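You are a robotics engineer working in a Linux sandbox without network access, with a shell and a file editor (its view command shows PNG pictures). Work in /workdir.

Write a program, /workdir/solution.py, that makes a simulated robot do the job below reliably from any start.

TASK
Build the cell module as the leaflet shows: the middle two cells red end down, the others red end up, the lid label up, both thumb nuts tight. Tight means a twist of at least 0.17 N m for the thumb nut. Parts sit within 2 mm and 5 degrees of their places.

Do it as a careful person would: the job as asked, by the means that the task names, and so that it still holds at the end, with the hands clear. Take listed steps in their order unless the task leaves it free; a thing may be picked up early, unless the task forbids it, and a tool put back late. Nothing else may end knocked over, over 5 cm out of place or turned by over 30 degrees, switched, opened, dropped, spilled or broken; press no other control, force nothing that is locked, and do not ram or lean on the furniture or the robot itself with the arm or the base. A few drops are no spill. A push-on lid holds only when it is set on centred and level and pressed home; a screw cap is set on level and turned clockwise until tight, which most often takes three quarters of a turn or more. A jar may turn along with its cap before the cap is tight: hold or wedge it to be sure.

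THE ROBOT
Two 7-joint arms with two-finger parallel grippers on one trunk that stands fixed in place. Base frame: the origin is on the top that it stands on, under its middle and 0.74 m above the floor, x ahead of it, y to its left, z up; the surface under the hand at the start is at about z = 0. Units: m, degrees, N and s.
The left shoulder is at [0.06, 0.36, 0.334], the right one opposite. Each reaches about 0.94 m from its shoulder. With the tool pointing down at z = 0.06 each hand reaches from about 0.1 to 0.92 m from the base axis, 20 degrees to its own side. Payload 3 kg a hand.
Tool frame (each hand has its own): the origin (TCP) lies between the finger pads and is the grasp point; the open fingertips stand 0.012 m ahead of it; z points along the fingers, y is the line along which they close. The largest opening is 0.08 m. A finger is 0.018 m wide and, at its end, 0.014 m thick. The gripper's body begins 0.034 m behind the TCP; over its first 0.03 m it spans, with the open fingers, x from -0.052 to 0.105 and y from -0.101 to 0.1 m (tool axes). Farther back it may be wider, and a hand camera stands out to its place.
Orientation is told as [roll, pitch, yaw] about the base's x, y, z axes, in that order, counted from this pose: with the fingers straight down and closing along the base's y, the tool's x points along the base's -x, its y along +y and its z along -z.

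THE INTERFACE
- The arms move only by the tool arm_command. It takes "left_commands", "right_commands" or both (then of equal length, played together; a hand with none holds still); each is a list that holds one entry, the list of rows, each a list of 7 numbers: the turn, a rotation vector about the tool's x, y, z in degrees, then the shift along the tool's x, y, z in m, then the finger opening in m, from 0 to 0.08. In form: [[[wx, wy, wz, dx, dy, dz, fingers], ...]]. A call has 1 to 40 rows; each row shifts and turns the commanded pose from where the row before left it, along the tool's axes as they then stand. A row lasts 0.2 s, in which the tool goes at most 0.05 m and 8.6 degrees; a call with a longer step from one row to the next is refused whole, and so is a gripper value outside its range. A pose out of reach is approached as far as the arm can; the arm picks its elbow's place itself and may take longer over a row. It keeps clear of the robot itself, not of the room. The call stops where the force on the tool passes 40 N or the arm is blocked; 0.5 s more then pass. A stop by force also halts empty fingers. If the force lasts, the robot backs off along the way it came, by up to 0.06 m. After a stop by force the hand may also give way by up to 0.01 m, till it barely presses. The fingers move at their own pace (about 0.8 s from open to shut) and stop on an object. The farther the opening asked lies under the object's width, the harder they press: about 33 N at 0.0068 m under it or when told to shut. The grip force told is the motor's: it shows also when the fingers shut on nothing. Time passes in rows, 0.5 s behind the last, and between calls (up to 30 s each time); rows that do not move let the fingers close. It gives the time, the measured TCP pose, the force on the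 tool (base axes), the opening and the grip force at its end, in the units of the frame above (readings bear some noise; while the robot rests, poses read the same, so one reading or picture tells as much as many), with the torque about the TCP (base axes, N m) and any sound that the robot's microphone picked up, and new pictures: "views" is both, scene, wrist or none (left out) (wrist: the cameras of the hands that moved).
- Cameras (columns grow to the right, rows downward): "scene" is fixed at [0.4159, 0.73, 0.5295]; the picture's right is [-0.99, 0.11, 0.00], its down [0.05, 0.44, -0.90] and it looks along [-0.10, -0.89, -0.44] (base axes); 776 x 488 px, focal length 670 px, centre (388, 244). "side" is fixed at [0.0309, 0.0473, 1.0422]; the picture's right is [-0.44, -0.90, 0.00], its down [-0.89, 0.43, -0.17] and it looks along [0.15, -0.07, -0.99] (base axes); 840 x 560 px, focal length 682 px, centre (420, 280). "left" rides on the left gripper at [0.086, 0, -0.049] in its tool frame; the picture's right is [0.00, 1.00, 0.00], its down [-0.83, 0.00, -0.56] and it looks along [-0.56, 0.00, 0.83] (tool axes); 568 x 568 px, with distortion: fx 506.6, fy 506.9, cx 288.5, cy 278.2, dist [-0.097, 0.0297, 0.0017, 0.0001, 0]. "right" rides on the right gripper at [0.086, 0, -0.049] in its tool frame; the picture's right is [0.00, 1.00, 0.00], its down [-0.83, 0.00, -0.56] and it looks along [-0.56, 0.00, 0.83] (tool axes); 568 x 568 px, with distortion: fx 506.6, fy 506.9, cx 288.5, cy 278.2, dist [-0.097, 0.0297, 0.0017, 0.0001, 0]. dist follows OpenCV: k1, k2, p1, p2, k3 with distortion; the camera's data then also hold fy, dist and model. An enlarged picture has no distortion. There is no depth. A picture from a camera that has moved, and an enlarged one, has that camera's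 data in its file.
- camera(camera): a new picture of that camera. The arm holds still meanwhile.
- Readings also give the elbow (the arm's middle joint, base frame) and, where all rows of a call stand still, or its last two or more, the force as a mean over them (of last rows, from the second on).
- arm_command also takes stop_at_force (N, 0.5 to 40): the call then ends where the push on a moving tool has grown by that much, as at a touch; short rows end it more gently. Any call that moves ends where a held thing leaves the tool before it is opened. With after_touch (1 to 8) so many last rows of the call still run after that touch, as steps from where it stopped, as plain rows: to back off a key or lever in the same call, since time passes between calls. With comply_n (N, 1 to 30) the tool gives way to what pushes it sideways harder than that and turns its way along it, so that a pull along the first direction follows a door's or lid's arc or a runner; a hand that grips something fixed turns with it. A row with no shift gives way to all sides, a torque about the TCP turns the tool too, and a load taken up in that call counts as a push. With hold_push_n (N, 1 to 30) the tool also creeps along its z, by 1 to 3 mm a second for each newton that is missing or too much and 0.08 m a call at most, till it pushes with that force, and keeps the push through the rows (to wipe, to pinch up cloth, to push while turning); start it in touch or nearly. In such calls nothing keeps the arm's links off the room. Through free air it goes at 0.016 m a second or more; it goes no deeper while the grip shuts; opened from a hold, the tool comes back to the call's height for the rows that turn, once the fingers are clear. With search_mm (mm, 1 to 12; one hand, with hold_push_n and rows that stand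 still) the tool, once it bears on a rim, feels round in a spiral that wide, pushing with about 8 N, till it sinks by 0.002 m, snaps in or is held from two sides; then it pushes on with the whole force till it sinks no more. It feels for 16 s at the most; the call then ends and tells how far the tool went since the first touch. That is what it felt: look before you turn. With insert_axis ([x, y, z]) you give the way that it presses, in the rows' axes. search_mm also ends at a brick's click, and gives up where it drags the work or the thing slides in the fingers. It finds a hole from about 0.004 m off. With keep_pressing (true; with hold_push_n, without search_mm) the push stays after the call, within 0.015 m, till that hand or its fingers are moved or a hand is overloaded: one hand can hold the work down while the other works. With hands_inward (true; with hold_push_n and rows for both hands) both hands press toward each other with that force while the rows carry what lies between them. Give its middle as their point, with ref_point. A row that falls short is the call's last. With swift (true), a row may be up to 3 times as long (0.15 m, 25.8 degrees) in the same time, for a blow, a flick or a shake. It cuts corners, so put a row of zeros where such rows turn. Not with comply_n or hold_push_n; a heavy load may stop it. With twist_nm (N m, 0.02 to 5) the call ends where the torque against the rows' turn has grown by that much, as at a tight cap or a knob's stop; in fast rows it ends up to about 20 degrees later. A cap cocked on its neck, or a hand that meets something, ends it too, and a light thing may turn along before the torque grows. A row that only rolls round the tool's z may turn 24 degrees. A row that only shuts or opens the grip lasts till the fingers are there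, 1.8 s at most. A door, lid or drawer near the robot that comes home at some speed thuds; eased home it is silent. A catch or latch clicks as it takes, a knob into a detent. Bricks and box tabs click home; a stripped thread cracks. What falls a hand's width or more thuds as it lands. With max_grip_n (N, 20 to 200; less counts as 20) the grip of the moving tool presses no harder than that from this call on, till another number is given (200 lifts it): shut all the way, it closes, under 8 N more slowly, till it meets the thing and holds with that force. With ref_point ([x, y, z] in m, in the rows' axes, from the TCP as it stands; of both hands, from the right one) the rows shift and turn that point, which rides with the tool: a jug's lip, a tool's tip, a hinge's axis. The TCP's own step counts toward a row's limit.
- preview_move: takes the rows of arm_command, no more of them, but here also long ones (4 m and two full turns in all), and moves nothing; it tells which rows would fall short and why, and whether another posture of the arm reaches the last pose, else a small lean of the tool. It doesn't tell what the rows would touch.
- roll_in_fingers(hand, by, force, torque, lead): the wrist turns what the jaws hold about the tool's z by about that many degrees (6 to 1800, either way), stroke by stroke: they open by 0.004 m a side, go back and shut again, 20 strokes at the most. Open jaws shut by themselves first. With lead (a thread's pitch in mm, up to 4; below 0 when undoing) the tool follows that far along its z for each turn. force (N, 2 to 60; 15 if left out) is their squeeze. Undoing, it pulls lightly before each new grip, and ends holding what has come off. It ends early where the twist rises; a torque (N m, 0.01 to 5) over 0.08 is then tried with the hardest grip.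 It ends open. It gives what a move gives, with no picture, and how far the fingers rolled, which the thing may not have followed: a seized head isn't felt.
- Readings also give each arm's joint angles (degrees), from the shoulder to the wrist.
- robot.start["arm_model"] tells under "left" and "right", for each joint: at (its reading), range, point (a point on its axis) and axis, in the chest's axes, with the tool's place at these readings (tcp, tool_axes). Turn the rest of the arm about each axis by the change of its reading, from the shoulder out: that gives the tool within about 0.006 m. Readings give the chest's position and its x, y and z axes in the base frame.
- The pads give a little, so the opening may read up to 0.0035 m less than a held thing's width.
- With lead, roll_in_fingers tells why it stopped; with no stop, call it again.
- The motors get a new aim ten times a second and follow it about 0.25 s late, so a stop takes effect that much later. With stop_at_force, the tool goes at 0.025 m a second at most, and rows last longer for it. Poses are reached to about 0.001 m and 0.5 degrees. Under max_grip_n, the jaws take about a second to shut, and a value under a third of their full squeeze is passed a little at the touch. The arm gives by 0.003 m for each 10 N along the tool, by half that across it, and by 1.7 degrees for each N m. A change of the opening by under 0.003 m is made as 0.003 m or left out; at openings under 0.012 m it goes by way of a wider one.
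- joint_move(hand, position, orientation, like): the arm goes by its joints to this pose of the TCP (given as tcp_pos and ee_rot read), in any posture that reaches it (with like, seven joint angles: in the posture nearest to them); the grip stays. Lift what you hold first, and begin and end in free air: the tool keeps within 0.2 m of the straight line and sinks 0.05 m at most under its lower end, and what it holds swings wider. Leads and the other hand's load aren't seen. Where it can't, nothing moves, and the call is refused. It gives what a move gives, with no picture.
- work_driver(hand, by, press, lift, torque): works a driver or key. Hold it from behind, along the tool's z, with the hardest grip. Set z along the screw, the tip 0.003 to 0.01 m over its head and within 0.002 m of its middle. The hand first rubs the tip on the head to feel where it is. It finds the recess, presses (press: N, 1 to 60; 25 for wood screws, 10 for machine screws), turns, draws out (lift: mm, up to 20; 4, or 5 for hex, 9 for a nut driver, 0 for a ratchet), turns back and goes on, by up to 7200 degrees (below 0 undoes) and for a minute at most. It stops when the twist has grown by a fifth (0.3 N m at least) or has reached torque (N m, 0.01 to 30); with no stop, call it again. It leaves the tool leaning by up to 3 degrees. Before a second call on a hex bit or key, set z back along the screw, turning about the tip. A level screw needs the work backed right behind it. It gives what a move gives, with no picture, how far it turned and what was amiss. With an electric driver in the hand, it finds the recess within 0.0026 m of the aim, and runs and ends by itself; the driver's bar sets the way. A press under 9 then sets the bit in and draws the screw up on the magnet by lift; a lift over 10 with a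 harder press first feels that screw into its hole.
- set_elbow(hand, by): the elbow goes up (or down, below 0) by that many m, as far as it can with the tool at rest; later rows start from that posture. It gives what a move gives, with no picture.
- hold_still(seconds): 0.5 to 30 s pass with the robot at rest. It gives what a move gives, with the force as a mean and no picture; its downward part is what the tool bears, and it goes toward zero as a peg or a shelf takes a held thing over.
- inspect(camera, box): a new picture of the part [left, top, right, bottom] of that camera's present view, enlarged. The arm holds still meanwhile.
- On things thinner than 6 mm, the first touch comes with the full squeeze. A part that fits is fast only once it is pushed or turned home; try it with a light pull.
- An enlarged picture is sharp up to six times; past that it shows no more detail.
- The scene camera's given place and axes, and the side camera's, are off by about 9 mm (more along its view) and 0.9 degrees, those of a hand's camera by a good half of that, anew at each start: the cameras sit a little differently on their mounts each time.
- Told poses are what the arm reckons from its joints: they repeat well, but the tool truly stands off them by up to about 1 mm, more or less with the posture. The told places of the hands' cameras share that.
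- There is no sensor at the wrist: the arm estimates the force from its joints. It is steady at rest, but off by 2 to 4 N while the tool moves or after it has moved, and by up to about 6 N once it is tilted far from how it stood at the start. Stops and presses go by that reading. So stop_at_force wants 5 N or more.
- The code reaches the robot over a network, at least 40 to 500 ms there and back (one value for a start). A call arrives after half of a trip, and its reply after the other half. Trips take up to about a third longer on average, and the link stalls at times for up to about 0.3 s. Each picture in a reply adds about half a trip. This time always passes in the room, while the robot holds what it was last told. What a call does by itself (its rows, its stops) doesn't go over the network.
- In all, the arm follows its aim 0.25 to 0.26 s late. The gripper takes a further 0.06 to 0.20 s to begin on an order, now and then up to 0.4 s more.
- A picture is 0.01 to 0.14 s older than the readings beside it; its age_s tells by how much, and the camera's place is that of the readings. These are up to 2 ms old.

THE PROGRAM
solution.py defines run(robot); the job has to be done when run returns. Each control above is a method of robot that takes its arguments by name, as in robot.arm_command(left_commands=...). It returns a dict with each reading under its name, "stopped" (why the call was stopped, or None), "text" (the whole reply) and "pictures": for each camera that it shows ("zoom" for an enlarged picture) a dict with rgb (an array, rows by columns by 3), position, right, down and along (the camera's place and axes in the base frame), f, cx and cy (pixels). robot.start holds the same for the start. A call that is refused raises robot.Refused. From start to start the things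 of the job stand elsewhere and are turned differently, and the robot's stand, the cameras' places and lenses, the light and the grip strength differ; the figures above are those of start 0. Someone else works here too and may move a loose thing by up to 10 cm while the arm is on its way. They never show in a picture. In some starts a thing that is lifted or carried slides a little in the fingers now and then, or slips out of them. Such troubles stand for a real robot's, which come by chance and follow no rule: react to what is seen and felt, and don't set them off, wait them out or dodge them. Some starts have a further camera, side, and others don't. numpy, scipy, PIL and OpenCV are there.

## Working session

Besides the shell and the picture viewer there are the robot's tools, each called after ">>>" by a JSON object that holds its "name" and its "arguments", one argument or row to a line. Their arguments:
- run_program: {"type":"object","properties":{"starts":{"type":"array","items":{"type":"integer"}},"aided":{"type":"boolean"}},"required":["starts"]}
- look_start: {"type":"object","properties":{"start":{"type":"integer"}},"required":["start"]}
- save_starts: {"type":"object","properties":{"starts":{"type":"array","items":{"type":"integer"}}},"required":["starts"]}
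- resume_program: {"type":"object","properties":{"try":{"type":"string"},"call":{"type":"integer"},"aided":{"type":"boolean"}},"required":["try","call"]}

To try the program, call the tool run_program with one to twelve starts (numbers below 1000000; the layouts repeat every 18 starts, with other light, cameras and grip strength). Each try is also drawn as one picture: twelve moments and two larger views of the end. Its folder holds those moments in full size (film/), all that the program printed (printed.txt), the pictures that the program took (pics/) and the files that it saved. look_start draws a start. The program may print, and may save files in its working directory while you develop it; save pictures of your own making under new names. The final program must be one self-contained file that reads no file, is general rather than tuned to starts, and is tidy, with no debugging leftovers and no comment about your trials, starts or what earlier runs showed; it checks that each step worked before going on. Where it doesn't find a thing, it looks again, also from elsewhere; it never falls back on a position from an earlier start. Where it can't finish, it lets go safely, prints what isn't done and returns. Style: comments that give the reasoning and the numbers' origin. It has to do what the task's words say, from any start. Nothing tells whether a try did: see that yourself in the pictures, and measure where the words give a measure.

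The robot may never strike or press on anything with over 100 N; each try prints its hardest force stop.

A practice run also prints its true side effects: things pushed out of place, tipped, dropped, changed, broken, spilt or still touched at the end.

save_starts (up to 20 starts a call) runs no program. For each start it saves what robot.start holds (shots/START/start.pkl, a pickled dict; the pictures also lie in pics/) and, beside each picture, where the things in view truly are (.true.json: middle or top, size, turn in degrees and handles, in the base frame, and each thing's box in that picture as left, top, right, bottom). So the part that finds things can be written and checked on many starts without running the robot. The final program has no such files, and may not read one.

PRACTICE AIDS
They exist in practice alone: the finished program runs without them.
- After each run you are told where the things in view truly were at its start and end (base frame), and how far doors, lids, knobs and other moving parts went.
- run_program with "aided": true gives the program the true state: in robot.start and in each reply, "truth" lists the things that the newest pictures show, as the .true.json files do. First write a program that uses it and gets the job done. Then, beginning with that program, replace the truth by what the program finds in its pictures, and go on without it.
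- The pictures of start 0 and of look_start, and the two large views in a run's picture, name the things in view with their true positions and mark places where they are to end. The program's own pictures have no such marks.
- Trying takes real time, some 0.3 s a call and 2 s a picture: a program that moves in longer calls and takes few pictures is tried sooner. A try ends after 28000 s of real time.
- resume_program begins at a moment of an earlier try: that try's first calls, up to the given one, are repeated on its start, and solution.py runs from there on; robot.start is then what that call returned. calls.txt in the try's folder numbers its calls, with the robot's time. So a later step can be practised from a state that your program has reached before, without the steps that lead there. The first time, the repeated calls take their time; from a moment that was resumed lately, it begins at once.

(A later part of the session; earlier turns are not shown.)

```bash
cd /workdir; cat src/p4*.py src/p5*.py
```

```text
# ---------------------------------------------------------------- what lies where

LYING = turn(1, np.pi / 2)
# How each kind can rest on a surface: its axes, its origin's height, and the headings to try.
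# Whether a nut is upside down shows only close up, in the fingers.
RESTS = {"cell": [(np.eye(3), 0.035, [0]), (FLIP, 0.035, [0]), (LYING, 0.0105, range(0, 360, 15))],
         "nut": [(np.eye(3), 0, [0]), (FLIP, 0.013, []), (LYING, 0.012, range(0, 360, 30))],
         "plate": [(np.eye(3), 0, range(0, 180, 15))],
         "lid": [(np.eye(3), 0, range(0, 180, 15))],
         "case": [(np.eye(3), 0, range(-90, 90, 15))]}
RESTING = np.array([0.005, 0.005, 0.0003, 1e-4, 1e-4, 5 * DEG])      # a resting thing only slides and spins
HOLE_FLOOR = 0.006       # cells in the block stand this much higher


def spun(thing, angle):
    return thing.at(pose(thing.place, turn(2, angle) @ thing.frame[:3, :3]))


def at_rest(kind, frame, error):
    """How a thing that is let go at a pose comes to lie on the table."""
    axes, height, _ = min(RESTS[kind.name], key=lambda rest: abs(rest[0][2, 2] - frame[2, 2]))
    yaw = np.arctan2(*frame[1::-1, 2]) if axes is LYING else heading(frame)
    return Thing(kind, pose((*frame[:2, 3], height), turn(2, yaw) @ axes), error)


def case_with(seats):
    return reduce(lambda kind, seat: kind.carrying(seat.kind, seat.now), seats, CASE)


def make_robot(arms):
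    """The robot's fixed parts, which hide some of the table: the trunk's foot and the arms' columns."""
    kind = Kind("robot", GREY)
    kind.barrel(0, 0, 47, 0, 60, GREY)
    kind.body(-10, 0, 175, 65, 55, 97, GREY)
    for arm in arms.values():
        x, y, _ = arm.foot / MM
        kind.barrel(x, y, 75, 0, 330, GREY)
        kind.body(x - 75, y, 160, 190, 0, 90, GREY)
    return Thing(kind, np.eye(4))


class UnseenRoom:
    """What is allowed for before the first look round: a leaflet anywhere ahead, and walls as near as
    they can be, which is just beyond the arms as they stand or the room that they need to turn in."""

    def __init__(self, rig):
        spheres = [arm.spheres(rig.joints(hand), finger_spheres(0.08)) for hand, arm in rig.arms.items()]
        far = max(0.62, *((centres[:, 0] + radii).max() for centres, radii, _ in spheres))
        wide = max(0.51, *((np.abs(centres[:, 1]) + radii).max() for centres, radii, _ in spheres))
        right = max(0.51, (spheres[1][1] - spheres[1][0][:, 1]).max())
        self.solids = [box((0.3, -3, -1), (3, 3, 0.29)), box((far, -3, -1), (3, 3, 3)),
                       box((-3, -3, -1), (3, -right, 3)), box((-3, wide, -1), (3, 3, 3))]


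class Room:
    """The table's open part, and what stands round it: leaflets and walls. Mapped in cells of 1 cm."""
    CORNER, CELLS, STEP = np.array([-0.3, -1.4, 0.0]), (130, 260, 50), 0.01

    def __init__(self, views, things=()):
        x, y, z = (low + self.STEP * np.arange(count) for low, count in zip(self.CORNER, self.CELLS))
        points = np.stack(np.meshgrid(x, y, [0], indexing="ij"), -1)[:, :, 0]
        bare = np.zeros(points.shape[:2], np.uint8)
        for view in views:
            pixels = view.project(points)
            shown = view.shows(pixels) & ((points - view.eye) @ view.camera[:3, 2] > 0)
            u, v = pixels[shown].astype(int).T
            bare[shown] |= cv2.erode((view.colours == WOOD).astype(np.uint8), np.ones((5, 5)))[v, u]
        for thing in things:      # what hides the table next to a leaflet is not to be taken for part of it
            bare[thing.distance(points.reshape(-1, 3)).reshape(bare.shape) < 0.015] = 1
        bare = cv2.morphologyEx(bare, cv2.MORPH_OPEN, np.ones((3, 3)))
        # No part hides a square of 15 cm, so what does is a leaflet, a wall or the table's end.
        hidden = cv2.morphologyEx(1 - bare, cv2.MORPH_OPEN, np.ones((15, 15)))
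        self.open = cv2.dilate(hidden, np.ones((5, 5))) * (1 - bare) == 0
        # The leaflets are 0.265 high and lean away from the robot by 30 degrees; take 0.28 and 27.
        ahead = ~self.open & (x > 0.25)[:, None]
        height = np.minimum(0.28, (np.cumsum(ahead, 0) - 0.5) * self.STEP / np.tan(27 * DEG)) * ahead
        height = cv2.dilate(height, np.ones((1, 5)))      # one that stands askew also leans sideways
        self.field = distance_transform_edt(z >= height[..., None]) * self.STEP - 0.008

        def table_end(places, shown):
            """Where most rows of the map that reach farthest leave the table."""
            ends = np.where(shown, places, -np.inf).max(1)
            return np.median(ends[ends > ends.max() - 0.08])

        # A wall is taken to stand wherever the table ends, or is lost from sight, ahead and at the sides.
        self.solids = [self, box((table_end(x, bare.T), -3, -1), (3, 3, 3), 0.012),
                       box((-3, -3, -1), (3, -table_end(-y, bare), 3), 0.012),
                       box((-3, table_end(y, bare), -1), (3, 3, 3), 0.012)]
        self.points = points[cv2.erode(self.open.astype(np.uint8), np.ones((9, 9))) > 0]

    def is_open(self, point):
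        i, j = np.round((point[:2] - self.CORNER[:2]) / self.STEP).astype(int)
        return 0 <= i < self.CELLS[0] and 0 <= j < self.CELLS[1] and self.open[i, j]

    def distance(self, points):
        return map_coordinates(self.field, ((points - self.CORNER) / self.STEP).T, order=1, mode="nearest")


class Scene:
    """The loose things, kept up to date from each new picture."""

    def __init__(self, arms, room):
        self.robot, self.room, self.things = make_robot(arms), room, []
        self.kinds = [CASE, LID, PLATE, CELL, NUT]      # those that are looked for
        self.bearing = 0.0       # the case's last heading: its ends look alike, but are filled in turn

    def build_up(self, *states):
        """From now on the case carries the parts of a list of seats; in doubt, of one of two, the likelier first."""
        self.kinds = [*map(case_with, states), LID, PLATE, CELL, NUT]
        for case in self.all("case"):
            case.kind = self.kinds[0]

    def all(self, name):
        return sorted((thing for thing in self.things if thing.kind.name == name), key=lambda thing: -thing.trust)

    def beside(self, thing, held=None):
        return [other for other in (self.robot, held, *self.things) if other is not None and other is not thing]

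    @contextlib.contextmanager
    def without(self, thing, *instead):
        things = self.things
        self.things = [other for other in things if other is not thing] + list(instead)
        yield
        self.things = things

    def settled(self, thing):
        """A thing at the height that it rests at: on the table, or in the block if it is a cell that stands there."""
        thing = at_rest(thing.kind, thing.frame, thing.error)
        for block in self.all("block") if is_upright_cell(thing) else []:
            if (np.abs(thing.seen_from(block.frame).place[:2]) < (0.07, 0.043)).all():
                thing.frame = raised(thing.frame, HOLE_FLOOR)
        return thing

    def home_in(self, view, thing, others, reach):
        """Closes in on a thing from a guess: by its colours first, by its edges last."""
        turns = not spins_freely(thing)
        best = view.match(thing, others, reach)
        for angle in (8 * DEG, 4 * DEG, 2 * DEG):
            reach = max(reach / 3, 0.002)
            guess = self.settled(best.thing)
            best = max((view.match(spun(guess, a), others, reach) for a in ((0, -angle, angle) if turns else (0,))),
                       key=lambda match: match.score)
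        if best.score < 0.3:
            return best
        thing, support = refine([view], best.thing, others, RESTING)
        return replace(view.match(thing, others), support=support)

    def update(self, view, held=None, colours=(GREY, ORANGE, GREEN, BRASS)):
        """Follows the known things that should show in this view, then looks for new ones."""
        for case in self.all("case")[:1]:
            self.bearing = heading(case.frame)
        for thing in sorted(self.things, key=lambda thing: np.linalg.norm(thing.place - view.eye)):
            others = self.beside(thing, held)
            if thing.kind is BLOCK or view.match(thing, others).seen < 0.6:
                continue
            found = self.home_in(view, thing, others, min(0.02, 0.004 + 2 * thing.error))
            if found.seen > 0.5 and believable(found):
                self.adopt(thing, found, view)
            elif view.match(thing, others).seen > 0.8:
                self.things.remove(thing)
        for colour in colours:
            self.discover(view, [kind for kind in self.kinds if kind.colour == colour], held)
        self.follow_block(view, held)

    def adopt(self, thing, found, view):
        # A place is good to about 1.5 % of the distance that it was seen from; of a part, to less.
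        error = 0.015 * np.linalg.norm(thing.place - view.eye) / found.seen ** 2
        if error < 1.3 * thing.error or np.linalg.norm(found.thing.place - thing.place) > error + thing.error:
            thing.frame, thing.error = found.thing.frame, error
        thing.trust += found.score * found.support

    def discover(self, view, kinds, held):
        """Tries the kinds on each patch of their colour that no known thing accounts for."""
        left = cv2.medianBlur((view.colours == kinds[0].colour).astype(np.uint8), 3)[::2, ::2].copy()

        def strike(things):
            v, u = np.nonzero(left)
            if len(u):
                rays = view.rays(2 * np.c_[u, v])
                left[v, u] = np.isinf(view.depth(rays, things, 0.003)) & (rays[:, 2] < -0.2)

        strike([thing for thing in self.beside(None, held) if thing.kind is not BLOCK])
        width = cv2.distanceTransform(np.pad(left, 1), cv2.DIST_L2, 5)[1:-1, 1:-1]
        v, u = np.nonzero((width > 1.5) & (width == cv2.dilate(width, np.ones((9, 9)))))
        for k in np.argsort(-width[v, u]):
            pixel = 2 * np.array([u[k], v[k]])
            spot = view.ground(pixel, 0.02)[0]
            half_width = 2 * width[v[k], u[k]] / view.scale(spot)
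            if (not left[v[k], u[k]] or not 0.004 < half_width < 0.055 or view.scale(spot) < 650
                    or not self.room.is_open(spot)):
                continue
            cv2.circle(left, (int(u[k]), int(v[k])), int(2 * width[v[k], u[k]]), 0, -1)
            others, trials = self.beside(None, held), []
            for kind in kinds:
                for axes, height, headings in RESTS[kind.name]:
                    middle = height + kind.corners[:, 2].mean() * 0.5
                    place = (*view.ground(pixel, middle)[0, :2], height)
                    yaws = np.array(headings) * DEG + self.bearing * (kind.name == "case")
                    guesses = [Thing(kind, pose(place, turn(2, yaw) @ axes)) for yaw in yaws]
                    rough = max((view.match(guess, others, 0.7 * kind.radius) for guess in guesses),
                                key=lambda match: match.score, default=None)
                    if rough and rough.score > 0.35 and rough.on_table > 0.2:
                        trials.append(self.home_in(view, rough.thing, others, 0.01))
            best = max(trials, key=lambda match: match.score * match.support, default=None)
            if best and best.score > 0.62 and best.support > 0.3 and best.seen > 0.7 and best.on_table > 0.4:
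                self.adopt(best.thing, best, view)
                self.things.append(best.thing)
                strike([best.thing])

    def follow_block(self, view, held):
        """The block has the table's colour, so it is told by the cells in its holes and by its edges."""
        cells = [thing for thing in self.things if is_upright_cell(thing)]
        block = next(iter(self.all("block")), None)
        others, guesses = self.beside(block, held), [block] if block else []
        if len(cells) > 1:
            holes, places = np.c_[np.array(HOLES) * MM, np.zeros(6)], np.array([(*c.place[:2], 0) for c in cells])
            frames = np.array([pose(places[a], turn(2, np.arctan2(*(places[b] - places[a])[1::-1])))
                               @ inv(pose(p, turn(2, np.arctan2(*(q - p)[1::-1]))))
                               for a, b in itertools.combinations(range(len(cells)), 2)
                               for p, q in itertools.permutations(holes, 2)])
            misses = cdist(apply(frames, holes).reshape(-1, 3), places).reshape(len(frames), 6, -1).min(1)
            filled = np.maximum(0, 1 - (misses / 0.012) ** 2).sum(1)
            for k in np.argsort(-filled)[:12]:
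                if filled[k] > max(1.5, filled.max() - 0.5):
                    guesses.append(Thing(BLOCK, frames[k]))
        fits = [refine([view], guess, others, RESTING, reaches=(8, 5, 3, 2)) for guess in guesses
                if view.shows(view.project(guess.place), 20)]
        found, support = max(fits, key=lambda fit: fit[1], default=(None, 0))
        if support > 0.35:
            if not block:
                self.things.append(block := found)
            self.adopt(block, Match(found, 1, 1, 1, support), view)


def believable(match):
    return match.score > 0.5 and match.support > 0.2


# ---------------------------------------------------------------- driving the robot

class Setback(Exception):
    """A step did not work out; the caller looks again and decides anew."""


class NoWay(Setback):
    """The robot refused a move, and stayed where it was."""


LIGHT_GRIP, FULL_GRIP = 20, 200      # N: the least and the most that the grip can be limited to


class Rig:
    """The robot's controls in terms of poses. Each hand's commanded pose is tracked in aim."""

    def __init__(self, robot):
        self.robot, self.now = robot, robot.start
        self.arms = {hand: Arm(hand, robot.start) for hand in HANDS}
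        self.aim = {hand: self.tool(hand) for hand in HANDS}
        self.opening = dict.fromkeys(HANDS, 0.08)

    def tool(self, hand):
        axes = Rotation.from_euler("xyz", self.now[hand + "_ee_rot"], degrees=True).as_matrix()
        return pose(self.now[hand + "_tcp_pos"], axes @ FINGERS_DOWN)

    def joints(self, hand):
        return self.arms[hand].joints(self.now[hand + "_joint angles"])

    def width(self, hand):
        return self.now[hand + "_opening"]

    def is_at(self, hand, q):
        return np.abs(self.joints(hand) - q).max() < 1.5 * DEG

    def rest(self):
        self.now = self.robot.hold_still(seconds=0.5)

    def picture(self, hand):
        self.rest()
        return self.robot.camera(camera=hand)["pictures"][hand]

    def rows(self, hand, poses):
        """One row, of 0.2 s, for each pose; and where they end."""
        at, rows = self.aim[hand], []
        for goal in poses:
            # Rows are taken to 0.1 mm, so each one also makes up for the rounding of the one before.
            step = inv(at) @ goal
            twist, shift = Rotation.from_matrix(step[:3, :3]).as_rotvec(degrees=True).round(1), step[:3, 3].round(4)
            at = at @ nudge(np.r_[shift, twist * DEG])
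            rows.append(np.r_[twist, shift, self.opening[hand]].tolist())
        return rows, at

    def reaches(self, hand, poses):
        """Whether the arm's own control would let the tool through some poses."""
        return "fall short" not in self.robot.preview_move(**{hand + "_commands": [self.rows(hand, poses)[0]]})["text"]

    def play(self, hand, poses, **options):
        """Takes the tool through some poses. Returns why it didn't get there, if it didn't."""
        rows, at = self.rows(hand, poses)
        for first in range(0, len(rows), 40):
            try:
                self.now = self.robot.arm_command(**{hand + "_commands": [rows[first:first + 40]]}, **options)
            except self.robot.Refused as refusal:
                self.aim[hand] = self.tool(hand)
                raise NoWay(f"a move was refused: {refusal}") from None
            if self.now["stopped"]:
                break
        fault = self.now["stopped"] or (None if alike(self.tool(hand), at, 0.012, 4 * DEG) else "it fell short")
        self.aim[hand] = self.tool(hand) if fault or "commanded pose is now" in self.now["text"] else at
        return fault

    def glide(self, hand, *goals, speed=0.12, **options):
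        legs = [between(a, b, 0.2 * speed, 8 * DEG)[1:] for a, b in zip([self.aim[hand], *goals], goals)]
        return self.play(hand, np.concatenate(legs), **options)

    def roll(self, hand, angle, feed=0.0):
        """Turns the tool about its z and feeds it along that; such rows may turn by 24 degrees."""
        shares = np.linspace(0, 1, int(abs(angle) / (23 * DEG)) + 2)[1:]
        if fault := self.play(hand, self.aim[hand] @ pose(np.outer(shares, UP * feed), turn(2, shares * angle))):
            raise Setback(f"a turn was stopped: {fault}")

    def grip(self, hand, opening, force=FULL_GRIP):
        self.opening[hand] = opening
        self.play(hand, [self.aim[hand]], max_grip_n=force)

    def swing(self, hand, path):
        """Moves by the joints through the postures of a path."""
        arm = self.arms[hand]
        for a, b in zip(path, path[1:]):
            # joint_move leaves the straight joint line if the tool strays or sags, so cut such moves up.
            for parts in range(1, 9):
                tcp = arm.frames(np.linspace(a, b, 8 * parts + 1))[-1][:, :3, 3]
                pieces = [tcp[8 * k:8 * k + 9] for k in range(parts)]
                if all(np.linalg.norm(p - np.linspace(p[0], p[-1], 9), axis=1).max() < 0.15
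                       and p[:, 2].min() > min(p[0, 2], p[-1, 2]) - 0.035 for p in pieces):
                    break
            for q in np.linspace(a, b, parts + 1)[1:]:
                goal = arm.frames(q)[-1]
                angles = Rotation.from_matrix(goal[:3, :3] @ FINGERS_DOWN).as_euler("xyz", degrees=True)
                try:
                    reply = self.robot.joint_move(hand=hand, position=goal[:3, 3].tolist(),
                                                  orientation=angles.tolist(), like=arm.reading(q).tolist())
                except self.robot.Refused as refusal:
                    raise NoWay(f"a move was refused: {refusal}") from None
                self.now, self.aim[hand] = reply, goal
                if reply["stopped"]:
                    self.rest()
                    self.aim[hand] = self.tool(hand)
                    raise Setback(f"a move was stopped: {reply['stopped']}")
```

```bash
cd /workdir; cat src/p6*.py
```

```text
# ---------------------------------------------------------------- choosing grasps and postures

@dataclass(eq=False)
class Seat:
    """Where a part belongs in the case's frame, and heights above that: those to bring it down to,
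    the best first, and the one under which it has surely found its way and may be let go."""
    name: str
    kind: Kind
    frame: np.ndarray
    drops: tuple
    clear_at: float
    turned: float = 0.0      # of a nut: how far it has been screwed on

    @property
    def now(self):
        """Where the part should be by now."""
        return raised(self.frame, THREAD * max(0, 1 - self.turned / DOWN) * (self.kind is NUT))


PITCH, THREAD = 0.001, 0.006      # a nut takes the thread 6 mm above the lid and sinks 1 mm a turn
DOWN = 2 * np.pi * THREAD / PITCH


def leaflet_seats():
    """The seats in the leaflet's order.

    A cell is let go 18 mm deep in its pocket, 40 mm deep itself, since the fingers must stay above its
    neighbours. One that jams because it is held askew slides home by itself from 6 mm deep on.
    """
    cells = [Seat(f"cell {k + 1}", CELL, pose(np.array([x, y, 38.5]) * MM, FLIP if x == 0 else np.eye(3)),
                  (0.022, 0.03), 0.0335) for k, (x, y) in enumerate(POCKETS)]
    slabs = [Seat(f"the {kind.name}", kind, pose(UP * z), (0.0,), 0.003) for kind, z in ((PLATE, 0.0735), (LID, 0.0815))]
    nuts = [Seat(f"nut {k + 1}", NUT, pose((x * MM, 0, 0.0935)), (THREAD,), THREAD + 0.0017)
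            for k, x in enumerate(POST_X)]
    return cells + slabs + nuts


@dataclass
class Stand:
    """A way to work at one spot: tool poses from aloft down to the work, and both arms' postures."""
    hand: str
    tools: np.ndarray
    q: np.ndarray
    park: np.ndarray
    opening: float
    cost: float
    sweep: float = 0.0       # how far the tool can then turn clockwise

    @property
    def work(self):
        return self.tools[-1]


OTHER = dict(zip(HANDS, HANDS[::-1]))
# An idle arm folds up over its foot. If the other one has to reach round it, it turns away or stands up.
PARKS = np.array([[a, -30, 0, -100, 0, 70, 45] for a in (0, 25, -25)]
                 + [[a, -20, 0, -35, 0, 90, 45] for a in (0, 45, -45, 90, -90)]) * DEG
# A lean of the tool costs accuracy, so it is used only where the upright tool doesn't fit.
LEANS = np.array([0, 10, -10, 20, -20, 30, 40, 50]) * DEG
# A nut that has fallen over is taken at one lean and put down at the other, as far as the table lets the
# hand lean. It then settles a quarter turn on: from its head onto its rim, from its rim onto its hub.
RIGHTING = np.array([-22, 53]) * DEG
SPINS = np.arange(0, 360, 15) * DEG
SWEEPS = np.array([270, 180, 120, 75, 48]) * DEG      # strokes for a nut, the longest that fits first


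def open_for(kind, narrow=False):
    """The opening that leaves a thing ample room, or just enough: to let go, and in tight spots."""
    return kind.width + (0.007 if narrow else 0.016)


def spins(kind):
    return SPINS if kind.is_round else np.array([0, np.pi])


def low_over(spot, floor, yaw, lean):
    """A tool pose whose fingertips' lower corner stays 1.5 mm above a floor."""
    return tool_pose((*spot[:2], floor + 0.0015 + 0.012 * np.cos(lean) + 0.009 * abs(np.sin(lean))), yaw, lean)


def grasps(thing, seat):
    """Groups of tool poses that take a thing, best first. The poses of a group all give the same hold.

    With no seat, it is only to be slid about. The case is taken by a post, or else by the slab on them.
    """
    kind, place, lengthwise = thing.kind, thing.place, np.arctan2(*thing.frame[1::-1, 2])
    floor = apply(thing.frame, kind.corners)[:, 2].min() + 0.0735 * (kind.name == "case")

    def along(by, yaws, lean):
        return [low_over(place - by * turn(2, yaw)[:, 0], floor, yaw, lean) for yaw in yaws]

    if is_upright_cell(thing):
        # Taken 7 mm under its top end, it can go deep into a pocket between other cells.
        for back, lean in itertools.product((0, 0.007), np.r_[LEANS, 60 * DEG, 70 * DEG]):
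            yield [tool_pose(place + UP * 0.028, yaw, lean) @ pose(-UP * back) for yaw in SPINS]
    elif kind is CELL:
        if seat:
            # A lying cell is taken near the end that is to be on top, with the camera on that side.
            for lean in np.array([-20, -10, 0]) * DEG:
                yield along(0.024, [lengthwise + np.pi * (seat.frame[2, 2] > 0)], lean)
        else:
            for lean, by in itertools.product(np.r_[LEANS, -30 * DEG, 60 * DEG], (0, 0.03, -0.03)):
                yield along(by, [lengthwise, lengthwise + np.pi], lean)
    elif kind is NUT:
        # One that lies on its rim is taken by the wheel, with the camera on the hub's side.
        on_rim = abs(thing.frame[2, 2]) < 0.5
        for lean in RIGHTING[:1] if seat and thing.frame[2, 2] < 0.5 else LEANS:
            yield along(0.008, [lengthwise + np.pi], lean) if on_rim else along(0, SPINS, lean)
    elif kind.width == CASE.width:
        for lean, x, askew in itertools.product(LEANS, POST_X, SPINS[::2]):
            yield [thing.frame @ tool_pose((x * MM, 0, 0.075), askew, lean)]
    else:
        choices = itertools.product(np.array([0, 15, -15, 30, -30, 42, -42, 48, -48]) * MM, LEANS)
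        for by, lean in sorted(choices, key=lambda c: abs(c[0] - 0.002) / 0.015 + abs(c[1]) / (10 * DEG)):
            yield along(by, heading(thing.frame) + spins(kind), lean)


def over_nut(case, seat, yaw):
    """The fingertips stay 5.5 mm above the lid, and have 7.5 mm of the nut's wheel when that is down."""
    return tool_pose((case.frame @ seat.frame)[:3, 3] + UP * 0.0175, yaw)


NO_LOAD = Thing(NUT, pose((0, 0, -0.02)))      # stands in for a load where there is none: it adds no size


def descent(tool, load=NO_LOAD):
    """Tool poses straight down to this one, from where hand and load clear all clutter by 1 cm."""
    shape = np.vstack([HAND_SPHERES, finger_spheres(0.08)])
    low = (apply(tool, shape[:, :3])[:, 2] - shape[:, 3]).min()
    rise = CLUTTER + 0.01 - min(low, apply(tool @ load.frame, load.kind.corners)[:, 2].min())
    return np.array([raised(tool, by) for by in np.linspace(max(rise, 0.02), 0, int(max(rise, 0) / 0.03) + 2)])


def turning(sweep):
    """What follows a tool pose in a stroke of the wrist."""
    return lambda tool: tool @ pose(axes=turn(2, np.linspace(0, sweep, int(sweep / (15 * DEG)) + 1)[1:]))


def load_spheres(load):
    """Spheres that wrap a thing, in the frame that it is given in."""
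    low, high = load.kind.corners[0], load.kind.corners[-1]
    counts = np.ceil((high - low) / 0.025).astype(int)
    cells = [np.linspace(a, b, 2 * n + 1)[1::2] for a, b, n in zip(low, high, counts)]
    centres = apply(load.frame, np.array(list(itertools.product(*cells))))
    return np.c_[centres, np.full(len(centres), 0.013)]


class Chooser:
    """Decides which hand does a step, and how. A load is a thing given in the tool's frame."""

    def __init__(self, rig, scene):
        self.rig, self.scene, self.barred = rig, scene, []

    def planner(self, hand, other_q):
        arms = self.rig.arms
        return Planner(arms[hand], arms[OTHER[hand]], other_q, self.scene.room.solids)

    def parks(self, hand, spot):
        """Postures for the other arm while a hand works at a spot; the one that it is in comes first."""
        other = OTHER[hand]
        crowded = np.linalg.norm((spot - self.rig.arms[other].foot)[:2]) < 0.35
        parked = [k for k, park in enumerate(PARKS) if self.rig.is_at(other, park)]
        for k in dict.fromkeys([*parked, *range(len(PARKS) if crowded else 1)]):
            if not k or self.planner(other, PARKS[0]).gap(PARKS[k, None], finger_spheres(0.08), [])[0] > 0.01:
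                yield PARKS[k]

    def stand(self, hand, chains, opening, solids, then=None, hasty=False):
        """The best of some descents that the arm can make, or None. With hasty, any that will do.

        then gives the tool poses that must be able to follow a descent's last one.
        """
        fingers, solids = finger_spheres(opening), [table(), *solids]
        barred = [stand.work for stand in self.barred if stand.hand == hand]
        chains = [chain for chain in chains if not any(alike(chain[-1], work, 0.01, 20 * DEG) for work in barred)]
        for park in self.parks(hand, chains[0][-1, :3, 3]) if chains else []:
            planner, found = self.planner(hand, park), []
            for chain in chains:
                tools = np.concatenate([chain, then(chain[-1])]) if then else chain
                if planner.hand_gap(tools, fingers, solids).min() < 0:
                    continue
                posture = planner.posture(tools, fingers, solids, self.rig.joints(hand))
                if posture:
                    room = planner.hand_gap(tools, fingers, solids[1:]).min()
                    cost = posture[0] + 2 * max(0, 1 - room / 0.012) + 0.5 * (park != PARKS[0]).any()
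                    found.append(Stand(hand, chain, posture[1], park, opening, cost))
                    if hasty:
                        break
            if found:
                return min(found, key=lambda stand: stand.cost)
        return None

    def placing(self, hand, load, frame, solids, sweep=0.0, hasty=False):
        """How a hand can bring its load down to a pose, turned in any way that comes to the same."""
        tools = [pose(frame[:3, 3], turn(2, angle) @ frame[:3, :3]) @ inv(load.frame) for angle in spins(load.kind)]
        stand = self.stand(hand, [descent(tool, load) for tool in tools], open_for(load.kind, True), solids,
                           turning(sweep), hasty)
        return stand and replace(stand, sweep=sweep)

    def righting(self, hand, load, frame, solids):
        """Yields stands to put a fallen nut down near a pose, tipped past the 66 degrees that it falls back from."""
        for yaw in SPINS[::2]:
            tool = tool_pose((*frame[:2, 3], 0.0175), yaw, RIGHTING[1])
            if (tool @ load.frame)[2, 2] > -np.cos(70 * DEG):
                yield self.stand(hand, [descent(tool, load)], open_for(NUT, True), solids)

    def seating(self, hand, load, seat, case, solids, sweeps=SWEEPS, hasty=False):
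        """How a hand can bring its load to a seat. A nut needs an upright tool with room to turn."""
        if load.kind is NUT and load.frame[2, 2] > -np.cos(5 * DEG):
            return None
        sweeps = (0,) if load.kind is not NUT else sweeps[-1:] if hasty else sweeps
        for drop, sweep in itertools.product(seat.drops, sweeps):
            stand = self.placing(hand, load, raised(case.frame @ seat.frame, drop), solids, sweep, hasty=hasty)
            if stand:
                return stand
        return None

    def winding(self, hands, case, seat):
        """How a hand can turn a started nut, in strokes as long as there is room for."""
        chains, solids = [descent(over_nut(case, seat, yaw)) for yaw in SPINS], self.scene.beside(case)[1:]
        for sweep in SWEEPS:
            stands = [self.stand(hand, chains, open_for(NUT, True), solids, turning(sweep)) for hand in hands]
            if any(stands):
                return replace(min(filter(None, stands), key=lambda stand: stand.cost), sweep=sweep)
        return None

    def holds(self, hands, thing, seat):
        """Yields, hold by hold and best first, the stands from which the hands can take a thing so."""
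        solids = self.scene.beside(thing)[1:] + [replace(thing, error=0)] * (thing.kind.name == "case")
        for tools in grasps(thing, seat):
            chains = [descent(tool, thing.seen_from(tool)) for tool in tools]
            yield filter(None, (self.stand(hand, chains, open_for(thing.kind), solids)
                                or self.stand(hand, chains, open_for(thing.kind, True), solids) for hand in hands))

    def can_hold(self, hands, thing, seat=None):
        return any(itertools.chain.from_iterable(self.holds(hands, thing, seat)))

    def picking(self, hands, thing, seat, onward, groups=None):
        """How to lift a thing so that onward(hand, load) finds a way on."""
        for stands in itertools.islice(self.holds(hands, thing, seat), groups):
            found = []
            for stand in stands:
                load = thing.seen_from(stand.work)
                # A slab that is held by an end swings down between the pads.
                after = np.abs(load.place[0]) < 0.036 and onward(stand.hand, load)
                if after:
                    found.append(replace(stand, cost=stand.cost + after.cost))
            if found:
                return min(found, key=lambda stand: stand.cost)
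        return None

    def direct(self, hands, thing, seat, case):
        """A pick from which a thing can go straight on to its seat."""
        solids = self.scene.beside(thing)[1:]
        return self.picking(hands, thing, seat,
                            lambda hand, load: self.seating(hand, load, seat, case, solids, hasty=True),
                            groups=None if thing.kind is CELL else 1 if thing.kind is NUT else 14)

    def would_serve(self, thing, frame, serves):
        """Puts a test to the scene as it would be with a thing at another pose."""
        moved = Thing(thing.kind, frame, 0)
        with self.scene.without(thing, moved):
            return serves(moved)

    def dragging(self, hands, thing, serves):
        """How to move a thing to a pose that serves: a stand, and the thing's way.

        It slides over the table. Only a cell or a nut, which is light, may be lifted over what is in the way.
        """
        solids = self.scene.beside(thing)[1:]
        stands = list(itertools.islice(itertools.chain.from_iterable(self.holds(hands, thing, None)), 8))
        spots = ((frame, self.slides(thing, frame, solids))
                 for frame in itertools.islice(self.free_spots(thing, solids), 200 if stands else 0))
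        for frame, slides in itertools.islice((spot for spot in spots if spot[1] or thing.kind.is_round), 30):
            stops = [thing.frame, *([] if slides else [raised(thing.frame, CLUTTER), raised(frame, CLUTTER)]), frame]
            way = np.concatenate([between(a, b)[1:] for a, b in zip(stops, stops[1:])])
            for first in stands:
                load = thing.seen_from(first.work)
                onward = np.concatenate([way @ inv(load.frame), descent(frame @ inv(load.frame), load)[::-1]])
                if stand := self.stand(first.hand, [first.tools], first.opening, solids, lambda _: onward):
                    break
            if stand and self.would_serve(thing, frame, serves):
                return stand, way
        return None

    def pushing(self, hands, thing, serves):
        """How to push a thing to a pose that serves: a stand behind it, and the tool's shift from there.

        Pushed square on and through its middle by the flat of the shut fingers, it keeps its heading.
        """
        solids = self.scene.beside(thing)[1:]
        for distance, side in itertools.product(np.arange(0.04, 0.2, 0.03), SPINS[::6]):
            ahead = unit(turn(2, side) @ thing.frame[:3, 1] * (1, 1, 0))
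            frame = pose(distance * ahead) @ thing.frame
            if not self.slides(thing, frame, solids):
                continue
            # The fingers, 9 to 14 mm thick that way, come down 20 mm behind it and push a little too far.
            back = ((apply(thing.frame, thing.kind.corners) - thing.place) @ ahead).min() - 0.02
            shift, yaws = pose((distance + 0.02) * ahead), np.arctan2(*ahead[1::-1]) + SPINS[::6]
            stands = (self.stand(hand, [descent(low_over(thing.place + back * ahead, 0, yaw, lean)) for yaw in yaws], 0,
                                 solids, lambda tool: np.r_[between(tool, shift @ tool), descent(shift @ tool)[::-1]])
                      for lean in LEANS for hand in hands)
            if (stand := next(filter(None, stands), None)) and self.would_serve(thing, frame, serves):
                return stand, shift
        return None

    def room_round(self, thing, frames, solids):
        """The room that a thing would have at each of some poses."""
        shape = load_spheres(thing.at(np.eye(4)))
        return least_gap([*solids, self.scene.robot, *self.scene.room.solids], apply(frames, shape[:, :3]), shape[:, 3])

    def slides(self, thing, frame, solids):
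        """Whether a thing's straight way over the table to a pose is free."""
        room = self.room_round(thing, between(thing.frame, frame), solids)
        return room.min() >= min(0.004, room[0]) and room[-1] > 0.01 and frame[0, 3] > 0.03

    def free_spots(self, thing, solids):
        """Poses on the bare table, near that of a thing, with room round them; the roomiest first."""
        points = self.scene.room.points[::3] + UP * thing.place[2]
        points = points[(np.linalg.norm(points - thing.place, axis=1) < 0.4) & (points[:, 0] > 0.1)]
        yaws = np.repeat([0] if spins_freely(thing) else np.arange(-150, 181, 30) * DEG, len(points))
        frames = pose(np.resize(points, (len(yaws), 3)), turn(2, yaws) @ thing.frame[:3, :3])
        # The arms have the most freedom well clear of their own columns and of the trunk.
        columns = [arm.foot for arm in self.rig.arms.values()] + [np.zeros(3)]
        cramped = np.maximum(0, 0.26 - cdist(frames[:, :3, 3], columns).min(1))
        room, chosen = self.room_round(thing, frames, solids), []
        cost = (0.15 * np.linalg.norm(frames[:, :3, 3] - thing.place, axis=1) + 0.01 * np.abs(yaws)
                - np.minimum(room, 0.04) + 0.3 * cramped)
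        for k in np.argsort(cost):
            if room[k] > 0.01 and not any(alike(frames[k], frame, 0.035, 40 * DEG) for frame in chosen):
                chosen.append(frames[k])
                yield frames[k]

    def workable(self, hands, case, seats):
        """Whether some hand can serve each seat in its best hold, and turn a nut by half a turn at a time."""
        solids = [thing for thing in self.scene.things if thing.kind.name not in ("case", "cell")]
        for seat in seats:
            part = Thing(seat.kind, seat.frame)
            load = part.seen_from(next(grasps(part, seat))[0])
            if not any(self.seating(hand, load, seat, case, [case, *solids], [np.pi], True) for hand in hands):
                return False
        return True

    def viewpoint(self, hands, point, distance, yaws, leans=(0, 20 * DEG), upward=0.0):
        """A stand whose camera has a point at some distance, upward (an angle) of the picture's middle."""
        seen = apply(MOUNT, distance * np.array([[0, -np.sin(upward), np.cos(upward)]]))[0]
        for lean in leans:
            tools = [tool_pose(point, yaw, lean) @ pose(-seen) for yaw in yaws]
            found = [self.stand(hand, [tool[None] for tool in tools], 0.08, []) for hand in hands]
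            if any(found):
                return min(filter(None, found), key=lambda stand: stand.cost)
        return None
```

```bash
cd /workdir; sed -n 1,380p src/p7*.py
```

```text
# ---------------------------------------------------------------- the job

class GiveUp(Exception):
    """The job can't be finished."""


# A load can only move in the pads' plane: it slides down, and it swings if it is held off its middle.
HELD = np.array([0.0003, 0.0002, 0.003, 0.2 * DEG, 3 * DEG, 0.2 * DEG])
SEATED = np.array([0.002, 0.002, 0.004, 1 * DEG, 1 * DEG, 2 * DEG])
GIVE = 0.0004      # m for each N along the tool: 0.3 mm by the arm and a little by the pads
TOUCH = 9      # N: a guarded move ends here, clear of the 2 to 4 N by which the force reading wanders


class Job:
    def __init__(self, robot):
        self.rig = Rig(robot)
        self.lenses = {hand: Lens(robot.start["pictures"][hand]) for hand in HANDS}
        self.scene = Scene(self.rig.arms, UnseenRoom(self.rig))
        self.choose = Chooser(self.rig, self.scene)
        self.seats, self.filled, self.done = leaflet_seats(), [], []
        self.hands = []                      # those whose camera is calibrated
        self.busy, self.load = "right", None
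        self.way_in = dict.fromkeys(HANDS, [])      # each arm's last path
        self.origin = np.eye(4)              # where the load was taken from
        self.released = False                # whether a part has left the fingers over the case, and isn't checked yet
        self.good_place = np.eye(4)          # where the case stood when the room round it was last checked
        self.strength = 0.0                  # the force of the last grip on a nut
        self.last_seen = {}                  # for each kind, where to begin a search for it

    # ---- moving

    def travel(self, hand, q):
        """Takes an arm to a posture. If the robot refuses, it tries other ways, then backs out first."""
        rig = self.rig
        at_tool = finger_spheres(rig.width(hand))
        if self.load and hand == self.busy:
            at_tool = np.vstack([at_tool, load_spheres(self.load)])
        for attempt in range(5):
            if rig.is_at(hand, q):
                return
            planner = self.choose.planner(hand, rig.joints(OTHER[hand]))
            if attempt == 2:
                back = [rig.joints(hand), *self.way_in[hand][-2::-1]]
                if all(planner.gap(np.linspace(a, b, 20), at_tool, [table(0.1)]).min() > -0.01
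                       for a, b in zip(back, back[1:])):
                    with contextlib.suppress(NoWay):
                        rig.swing(hand, back)
            if path := planner.route(rig.joints(hand), q, at_tool, attempt in (0, 2)):
                with contextlib.suppress(NoWay):
                    rig.swing(hand, path)
                    self.way_in[hand] = path
                    return
        raise NoWay("no free way was found")

    def go(self, stand):
        """Takes up a stand's first pose. One that turns out to be out of bounds isn't chosen again."""
        hand, other = stand.hand, OTHER[stand.hand]
        try:
            # An arm moves only while the other one is parked.
            if not (self.rig.is_at(other, stand.park) or any(self.rig.is_at(hand, park) for park in PARKS)):
                self.travel(hand, PARKS[0])
            self.travel(other, stand.park)
            self.travel(hand, stand.q)
        except Setback:
            self.choose.barred.append(stand)
            raise

    def move(self, hand, *goals, **options):
        fault = self.rig.glide(hand, *goals, **options)
        if fault:
            raise Setback(f"a move was stopped: {fault}")

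    def rise(self, hand):
        """Lifts a hand, and what it holds, straight up out of the clutter."""
        load = self.load if self.load and hand == self.busy else NO_LOAD
        top = descent(self.rig.aim[hand], load)[0]
        if top[2, 3] - self.rig.aim[hand][2, 3] > 0.021:
            self.move(hand, top, speed=0.1)

    # ---- looking

    def snap(self, hand):
        picture = self.rig.picture(hand)
        return View(picture, self.rig.tool(hand), self.rig.width(hand), self.lenses[hand])

    def look(self, hand):
        view, held = self.snap(hand), None
        if self.load and hand == self.busy:
            self.check_hold()
            held = self.see_load(view)
        self.scene.update(view, held)
        return view, held

    def check_hold(self):
        if abs(self.rig.width(self.busy) - self.load.kind.width) > 0.004:
            raise Setback(f"the {self.load.kind.name} is not in the fingers")

    def see_load(self, view):
        """Measures how the load sits in the fingers. One picture can't tell a shift along the line of
        sight, so a change is put down to what its weight can do: a slide down and a swing."""
        load, others = self.load, self.scene.all("case")
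        down = unit(np.cross(view.tool[:3, 1], np.cross(-UP, view.tool[:3, 1])))
        pads = pose(view.tool[:3, 3], np.stack([np.cross(view.tool[:3, 1], down), view.tool[:3, 1], down], 1))

        def fit(slide, swing, spread, own=np.eye(4)):
            guess = pads @ pose(UP * slide, turn(1, swing)) @ inv(pads) @ view.tool @ load.frame @ own
            held, support = refine([view], Thing(load.kind.held, guess), others, spread, (8, 5, 3, 2), pads)
            return held.frame, support * view.match(load.at(held.frame), others).score ** 2

        slid = HELD * (0.3, 1, 1, 1, 0.003, 1)
        if load.kind is NUT and load.frame[2, 2] < -0.9:
            # Fitted upside down, a nut that shows its hub scores about 0.4, and an upright one 0.1.
            over = pose(UP * 0.013, FLIP)
            as_is, flipped = (max(fit(mm * MM, 0, slid, own)[1] for mm in (0, 3, 6)) for own in (np.eye(4), over))
            if flipped > max(0.22, 0.8 * as_is):
                load.frame, self.origin = load.frame @ over, self.origin @ over
        # The edges are only good to some 0.5 mm, so a change has to fit clearly better to be believed.
        frame, worth = fit(0, 0, HELD * (0.1, 1, 0.01, 1, 0.003, 1))
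        changes = [([0], slid), (np.arange(-24, 25, 6) * DEG, HELD)]
        if load.kind is CELL and abs(load.frame[0, 2]) > np.sin(35 * DEG):
            changes = [([0], HELD * (1, 1, 1, 1, 0.003, 1))]      # seen end on, a cell shows no swing
        for swings, spread in changes:
            if worth < 0.6:
                tries = itertools.product(np.arange(0, 13, 3) * MM, swings)
                other, better = max((fit(*change, spread) for change in tries), key=lambda found: found[1])
                # On a thing as small as a nut, that much edge error feigns a swing of up to 5 degrees.
                feigned = load.kind is NUT and len(swings) > 1 and apart(other, frame)[1] < 5 * DEG
                if better > 1.15 * worth + 0.03 and not feigned:
                    frame, worth = other, better
                    load.frame = inv(view.tool) @ frame
        load.trust = worth
        return load.at(view.tool @ load.frame)

    def observe(self, point, distance, yaws=SPINS[::2], leans=(0, 20 * DEG)):
        """Looks at a point, if some hand can. A load in the fingers leaves only the picture's top free."""
        hands, upward = ([self.busy], 20 * DEG) if self.load else (self.hands, 0)
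        with contextlib.suppress(NoWay):
            if stand := self.choose.viewpoint(hands, point, distance * (1.3 if upward else 1), yaws, leans, upward):
                self.go(stand)
                return self.look(stand.hand)[0]
        return None

    def find(self, name, fits=lambda thing: True):
        """The known things of a kind. If there are none, it looks round, from where one was last."""
        def known():
            return [thing for thing in self.scene.all(name) if fits(thing)]

        def spots():
            centre, points = self.last_seen.get(name, self.last_seen["case"]), self.scene.room.points
            points = points[np.linalg.norm(points - self.last_seen["case"], axis=1) < 0.6]
            yield centre
            for _ in range(2):
                visited = []
                for point in points[np.argsort(np.linalg.norm(points - centre, axis=1))]:
                    if all(np.linalg.norm(point - other) > 0.22 for other in visited):
                        visited.append(point)
                        yield point

        for spot in spots():
            if known():
                break
            # Each look comes from another side, since things hide one another.
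            self.observe(spot, 0.36, DICE.choice(SPINS) + SPINS[:12:2])
        if not known():
            raise GiveUp(f"no {name} was found")
        self.last_seen[name] = known()[0].place * (1, 1, 0)
        return known()

    def case(self):
        return self.find("case")[0]

    def see_case(self, view, held):
        """The case as this very view has it, even if only an end of it shows beside the load."""
        known = self.scene.all("case")
        if not known:
            raise Setback("the case is not where it was")
        case = known[0]
        others = self.scene.beside(case, held)
        if view.match(case, others).seen > 0.05:
            found, support = refine([view], self.scene.settled(case), others, RESTING, (10, 6, 4, 3, 2))
            if support < 0.25 or view.match(found, others).score < 0.5:
                self.scene.things.remove(case)
                raise Setback("the case is not where it was")
            case.frame = found.frame
        return case

    def review_case(self):
        """Measures the case anew, from a side where the hand hides none of it."""
        case = self.case()
        case.error = 0.01
        if view := self.observe(case.place + UP * 0.04, 0.25, DICE.permutation(SPINS)[:12]):
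            self.see_case(view, self.load and self.load.at(view.tool @ self.load.frame))

    # ---- getting to know the table

    def survey(self):
        """Each hand looks all round from high up; then the cameras are calibrated and the map is drawn."""
        rig, scene, views = self.rig, self.scene, []
        for hand in HANDS:
            self.move(hand, pose((-0.05, 0, max(0, 0.4 - rig.aim[hand][2, 3]))) @ rig.aim[hand])
        for hand, aside in (("right", 0.03), ("left", -0.16)):
            spot = tool_pose(rig.arms[hand].foot + (0.31, aside, 0.42), 0)
            stand = self.choose.stand(hand, [spot[None]], 0.08, [])
            if not stand:
                raise GiveUp("there is no room to look round")
            own, arm = [], rig.arms[hand]
            # Five pictures, each of some 70 degrees of the table, cover the circle.
            for last in (arm.low[6] + arm.high[6]) / 2 + np.arange(140, -141, -70) * DEG:
                self.go(replace(stand, q=np.r_[stand.q[:6], last]))
                own.append(self.snap(hand))
            self.lenses[hand].balance(own)
            views += own
        scene.room, scene.things = Room(views), []
        for view in views:
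            scene.update(view, colours=(GREY, ORANGE))
        self.hands, self.last_seen["case"] = list(HANDS), np.array([0.25, 0, 0])
        self.case()
        self.hands = []
        for hand in HANDS[::-1]:
            views += self.calibrate(hand, [view for view in views if view.lens is self.lenses[hand]])
        if not self.hands:
            raise Setback("no camera could be calibrated")
        for view in views:
            view.aim()
        scene.room, scene.things = Room(views[:10]), []
        for view in views:
            if any(view.lens is self.lenses[hand] for hand in self.hands):
                scene.update(view)
        scene.room = Room(views[:10], scene.things)
        return True

    def calibrate(self, hand, round_views):
        """Fits a camera's mount to views of one large part from several sides, and gives those views.

        The fit is best where the part stood, so that is put on the tool's axis, where the work will be.
        The far views from the look round give the lever that fixes the camera's heading.
        """
        scene, lens = self.scene, self.lenses[hand]
        for target in scene.all("case")[:1] + scene.all("plate")[:1] + scene.all("lid")[:1]:
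            middle, stands = apply(target.frame, target.kind.corners).mean(0), []
            for side, distance in zip(SPINS[::6], (0.22, 0.28, 0.22, 0.28)):
                on_axis = np.arccos(MOUNT[2, 2]) - np.arcsin(MOUNT[0, 3] / distance)
                yaws = side + SPINS[:3] - SPINS[1]
                stands.append(self.choose.viewpoint([hand], middle, distance, yaws, (0,), on_axis)
                              or self.choose.viewpoint([hand], middle, distance, yaws)
                              or self.choose.viewpoint([hand], middle, 0.34, side + SPINS[:5] - SPINS[2]))
            stands, near = sorted(filter(None, stands), key=lambda stand: stand.q[6]), []
            for stand in stands if len(stands) > 2 else []:
                with contextlib.suppress(NoWay):
                    self.go(stand)
                    near.append(self.snap(hand))
            views, sightings = [], []
            for view in near + [view for view in round_views if view.shows(view.project(middle), 60)]:
                # An uncalibrated camera misjudges the height too.
                seen = scene.home_in(view, target, [scene.robot], 0.03).thing
                seen, support = refine([view], seen, [scene.robot], SEATED * 4, (12, 8, 5, 3, 2))
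                if support > 0.35:
                    views.append(view)
                    sightings.append(seen)
            if len(set(near) & set(views)) > 2 and refine(views, target, [scene.robot], RESTING * (3, 3, 1, 1, 1, 1),
                                                          (2, 3, 2, 2), sightings=sightings)[1] > 0.5:
                self.hands.append(hand)
                return near
            lens.fix = np.zeros(6)
            for view in round_views:
                view.aim()
        return []

    # ---- picking and placing

    def reach_for(self, thing, stand):
        """Brings the fingers down at a thing, as a last look from above has it."""
        rig, hand = self.rig, stand.hand
        planned, self.busy = thing.frame, hand
        self.last_seen[thing.kind.name] = thing.place * (1, 1, 0)
        rig.grip(hand, stand.opening)
        self.go(stand)
        self.look(hand)
        if thing not in self.scene.things or np.linalg.norm(thing.place - planned[:3, 3]) > 0.012:
            raise Setback(f"the {thing.kind.name} is not where it was")
        tools = descent(thing.frame @ inv(planned) @ stand.work, thing.at(inv(stand.work) @ planned))
        self.check_room(stand, tools, finger_spheres(stand.opening), self.scene.beside(thing)[1:])
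        self.move(hand, tools[0])
        if rig.glide(hand, tools[-1], stop_at_force=TOUCH) and rig.tool(hand)[2, 3] > tools[-1][2, 3] + 0.003:
            self.choose.barred.append(stand)
            raise Setback(f"the fingers met something on the way to the {thing.kind.name}")

    def take(self, thing, stand):
        """Closes the fingers on a thing where it lies."""
        load = thing.seen_from(stand.work)
        self.reach_for(thing, stand)
        self.load, self.origin = load, thing.frame
        self.scene.things.remove(thing)
        self.rig.grip(stand.hand, 0)
        self.check_hold()

    def pick(self, thing, stand):
        self.take(thing, stand)
        self.rise(stand.hand)
        self.check_hold()

    def drag(self, thing, stand, way):
        """Slides a thing over the table. It stops short, with no harm, if it runs into something."""
        self.take(thing, stand)
        try:
            self.rig.glide(stand.hand, *way @ inv(self.load.frame), stop_at_force=2 * TOUCH)
        finally:
            self.leave()

    def push(self, thing, stand, shift):
        rig, hand = self.rig, stand.hand
        self.reach_for(thing, stand)
        start, back = rig.aim[hand], pose(-0.008 * unit(shift[:3, 3]))
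        rig.glide(hand, shift @ start, stop_at_force=2 * TOUCH)
        self.move(hand, back @ rig.aim[hand])
        thing.frame, thing.error = rig.aim[hand] @ inv(start) @ thing.frame, 0.008
        self.rise(hand)
        self.look(hand)

    def check_room(self, stand, tools, at_tool, things):
        if self.choose.planner(stand.hand, stand.park).hand_gap(tools, at_tool, things).min() < -0.002:
            raise Setback("a closer look shows too little room for the hand")

    def let_go(self, kind):
        self.load = None
        self.rig.grip(self.busy, open_for(kind, True))
        self.rise(self.busy)

    def leave(self):
        """Lets go of a load that rests on something, and looks how it stands."""
        thing = at_rest(self.load.kind, self.rig.tool(self.busy) @ self.load.frame, 0.004)
        self.scene.things.append(self.scene.settled(thing))
        self.last_seen[thing.kind.name] = thing.place * (1, 1, 0)
        self.let_go(thing.kind)
        self.look(self.busy)

    def fetch(self, seat):
        """Takes a part for a seat. If no hold on it can seat it, it is first moved to where one can."""
        case, choose, hands = self.case(), self.choose, self.hands

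        def agrees(thing):
            """1 for a thing that is the right way up, 0 for one on its side, -1 for one upside down."""
            return round(thing.frame[2, 2] * seat.frame[2, 2])

        parts = sorted(self.find(seat.kind.name, lambda thing: (thing.kind is NUT or agrees(thing) >= 0)
                                 and np.linalg.norm(thing.place - case.place) < 0.8), key=agrees, reverse=True)
        for part in parts:
            if stand := choose.direct(hands, part, seat, case):
                return self.pick(part, stand)
        # The best move makes the part ready for its seat; failing that, one may at least free it a little.
        gains = (lambda part, case: choose.direct(hands, part, seat, case),
                 lambda part, case: choose.can_hold(hands, part, seat),
                 lambda part, case: choose.can_hold(hands, part))
        for gain, part in itertools.product(gains, parts):
            if gain(part, case):
                continue
            slides = not is_upright_cell(part)
            if plan := slides and choose.dragging(hands, part, lambda moved: gain(moved, case)):
                return self.drag(part, *plan)
            if stand := choose.picking(hands, part, seat, lambda hand, load: self.resting(hand, load, seat, part)):
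                return self.pick(part, stand)
            if plan := slides and choose.pushing(hands, part, lambda moved: gain(moved, case)):
                return self.push(part, *plan)
            if self.shift_case(lambda moved: gain(part, moved) and self.suits(moved)):
                return None
        return self.unbar(f"no hand can take a part for {seat.name}")

    def resting(self, hand, load, seat, gone=None):
        """A stand to put a load on the table so that it can be taken again in a hold that seats it.

        For a fallen nut, any stand that tips it on is better than none.
        """
        choose, kind, case = self.choose, load.kind, self.case()
        if kind is CELL and seat.frame[2, 2] < 0:
            return None      # a cell can't stand on its button
        fallen, tipping = kind is NUT and load.frame[2, 2] > -0.5, None
        solids, near = self.scene.beside(gone)[1:], gone.frame if gone else self.origin
        spots = choose.free_spots(Thing(kind, pose((*near[:2, 3], -kind.corners[0, 2]))), solids)
```

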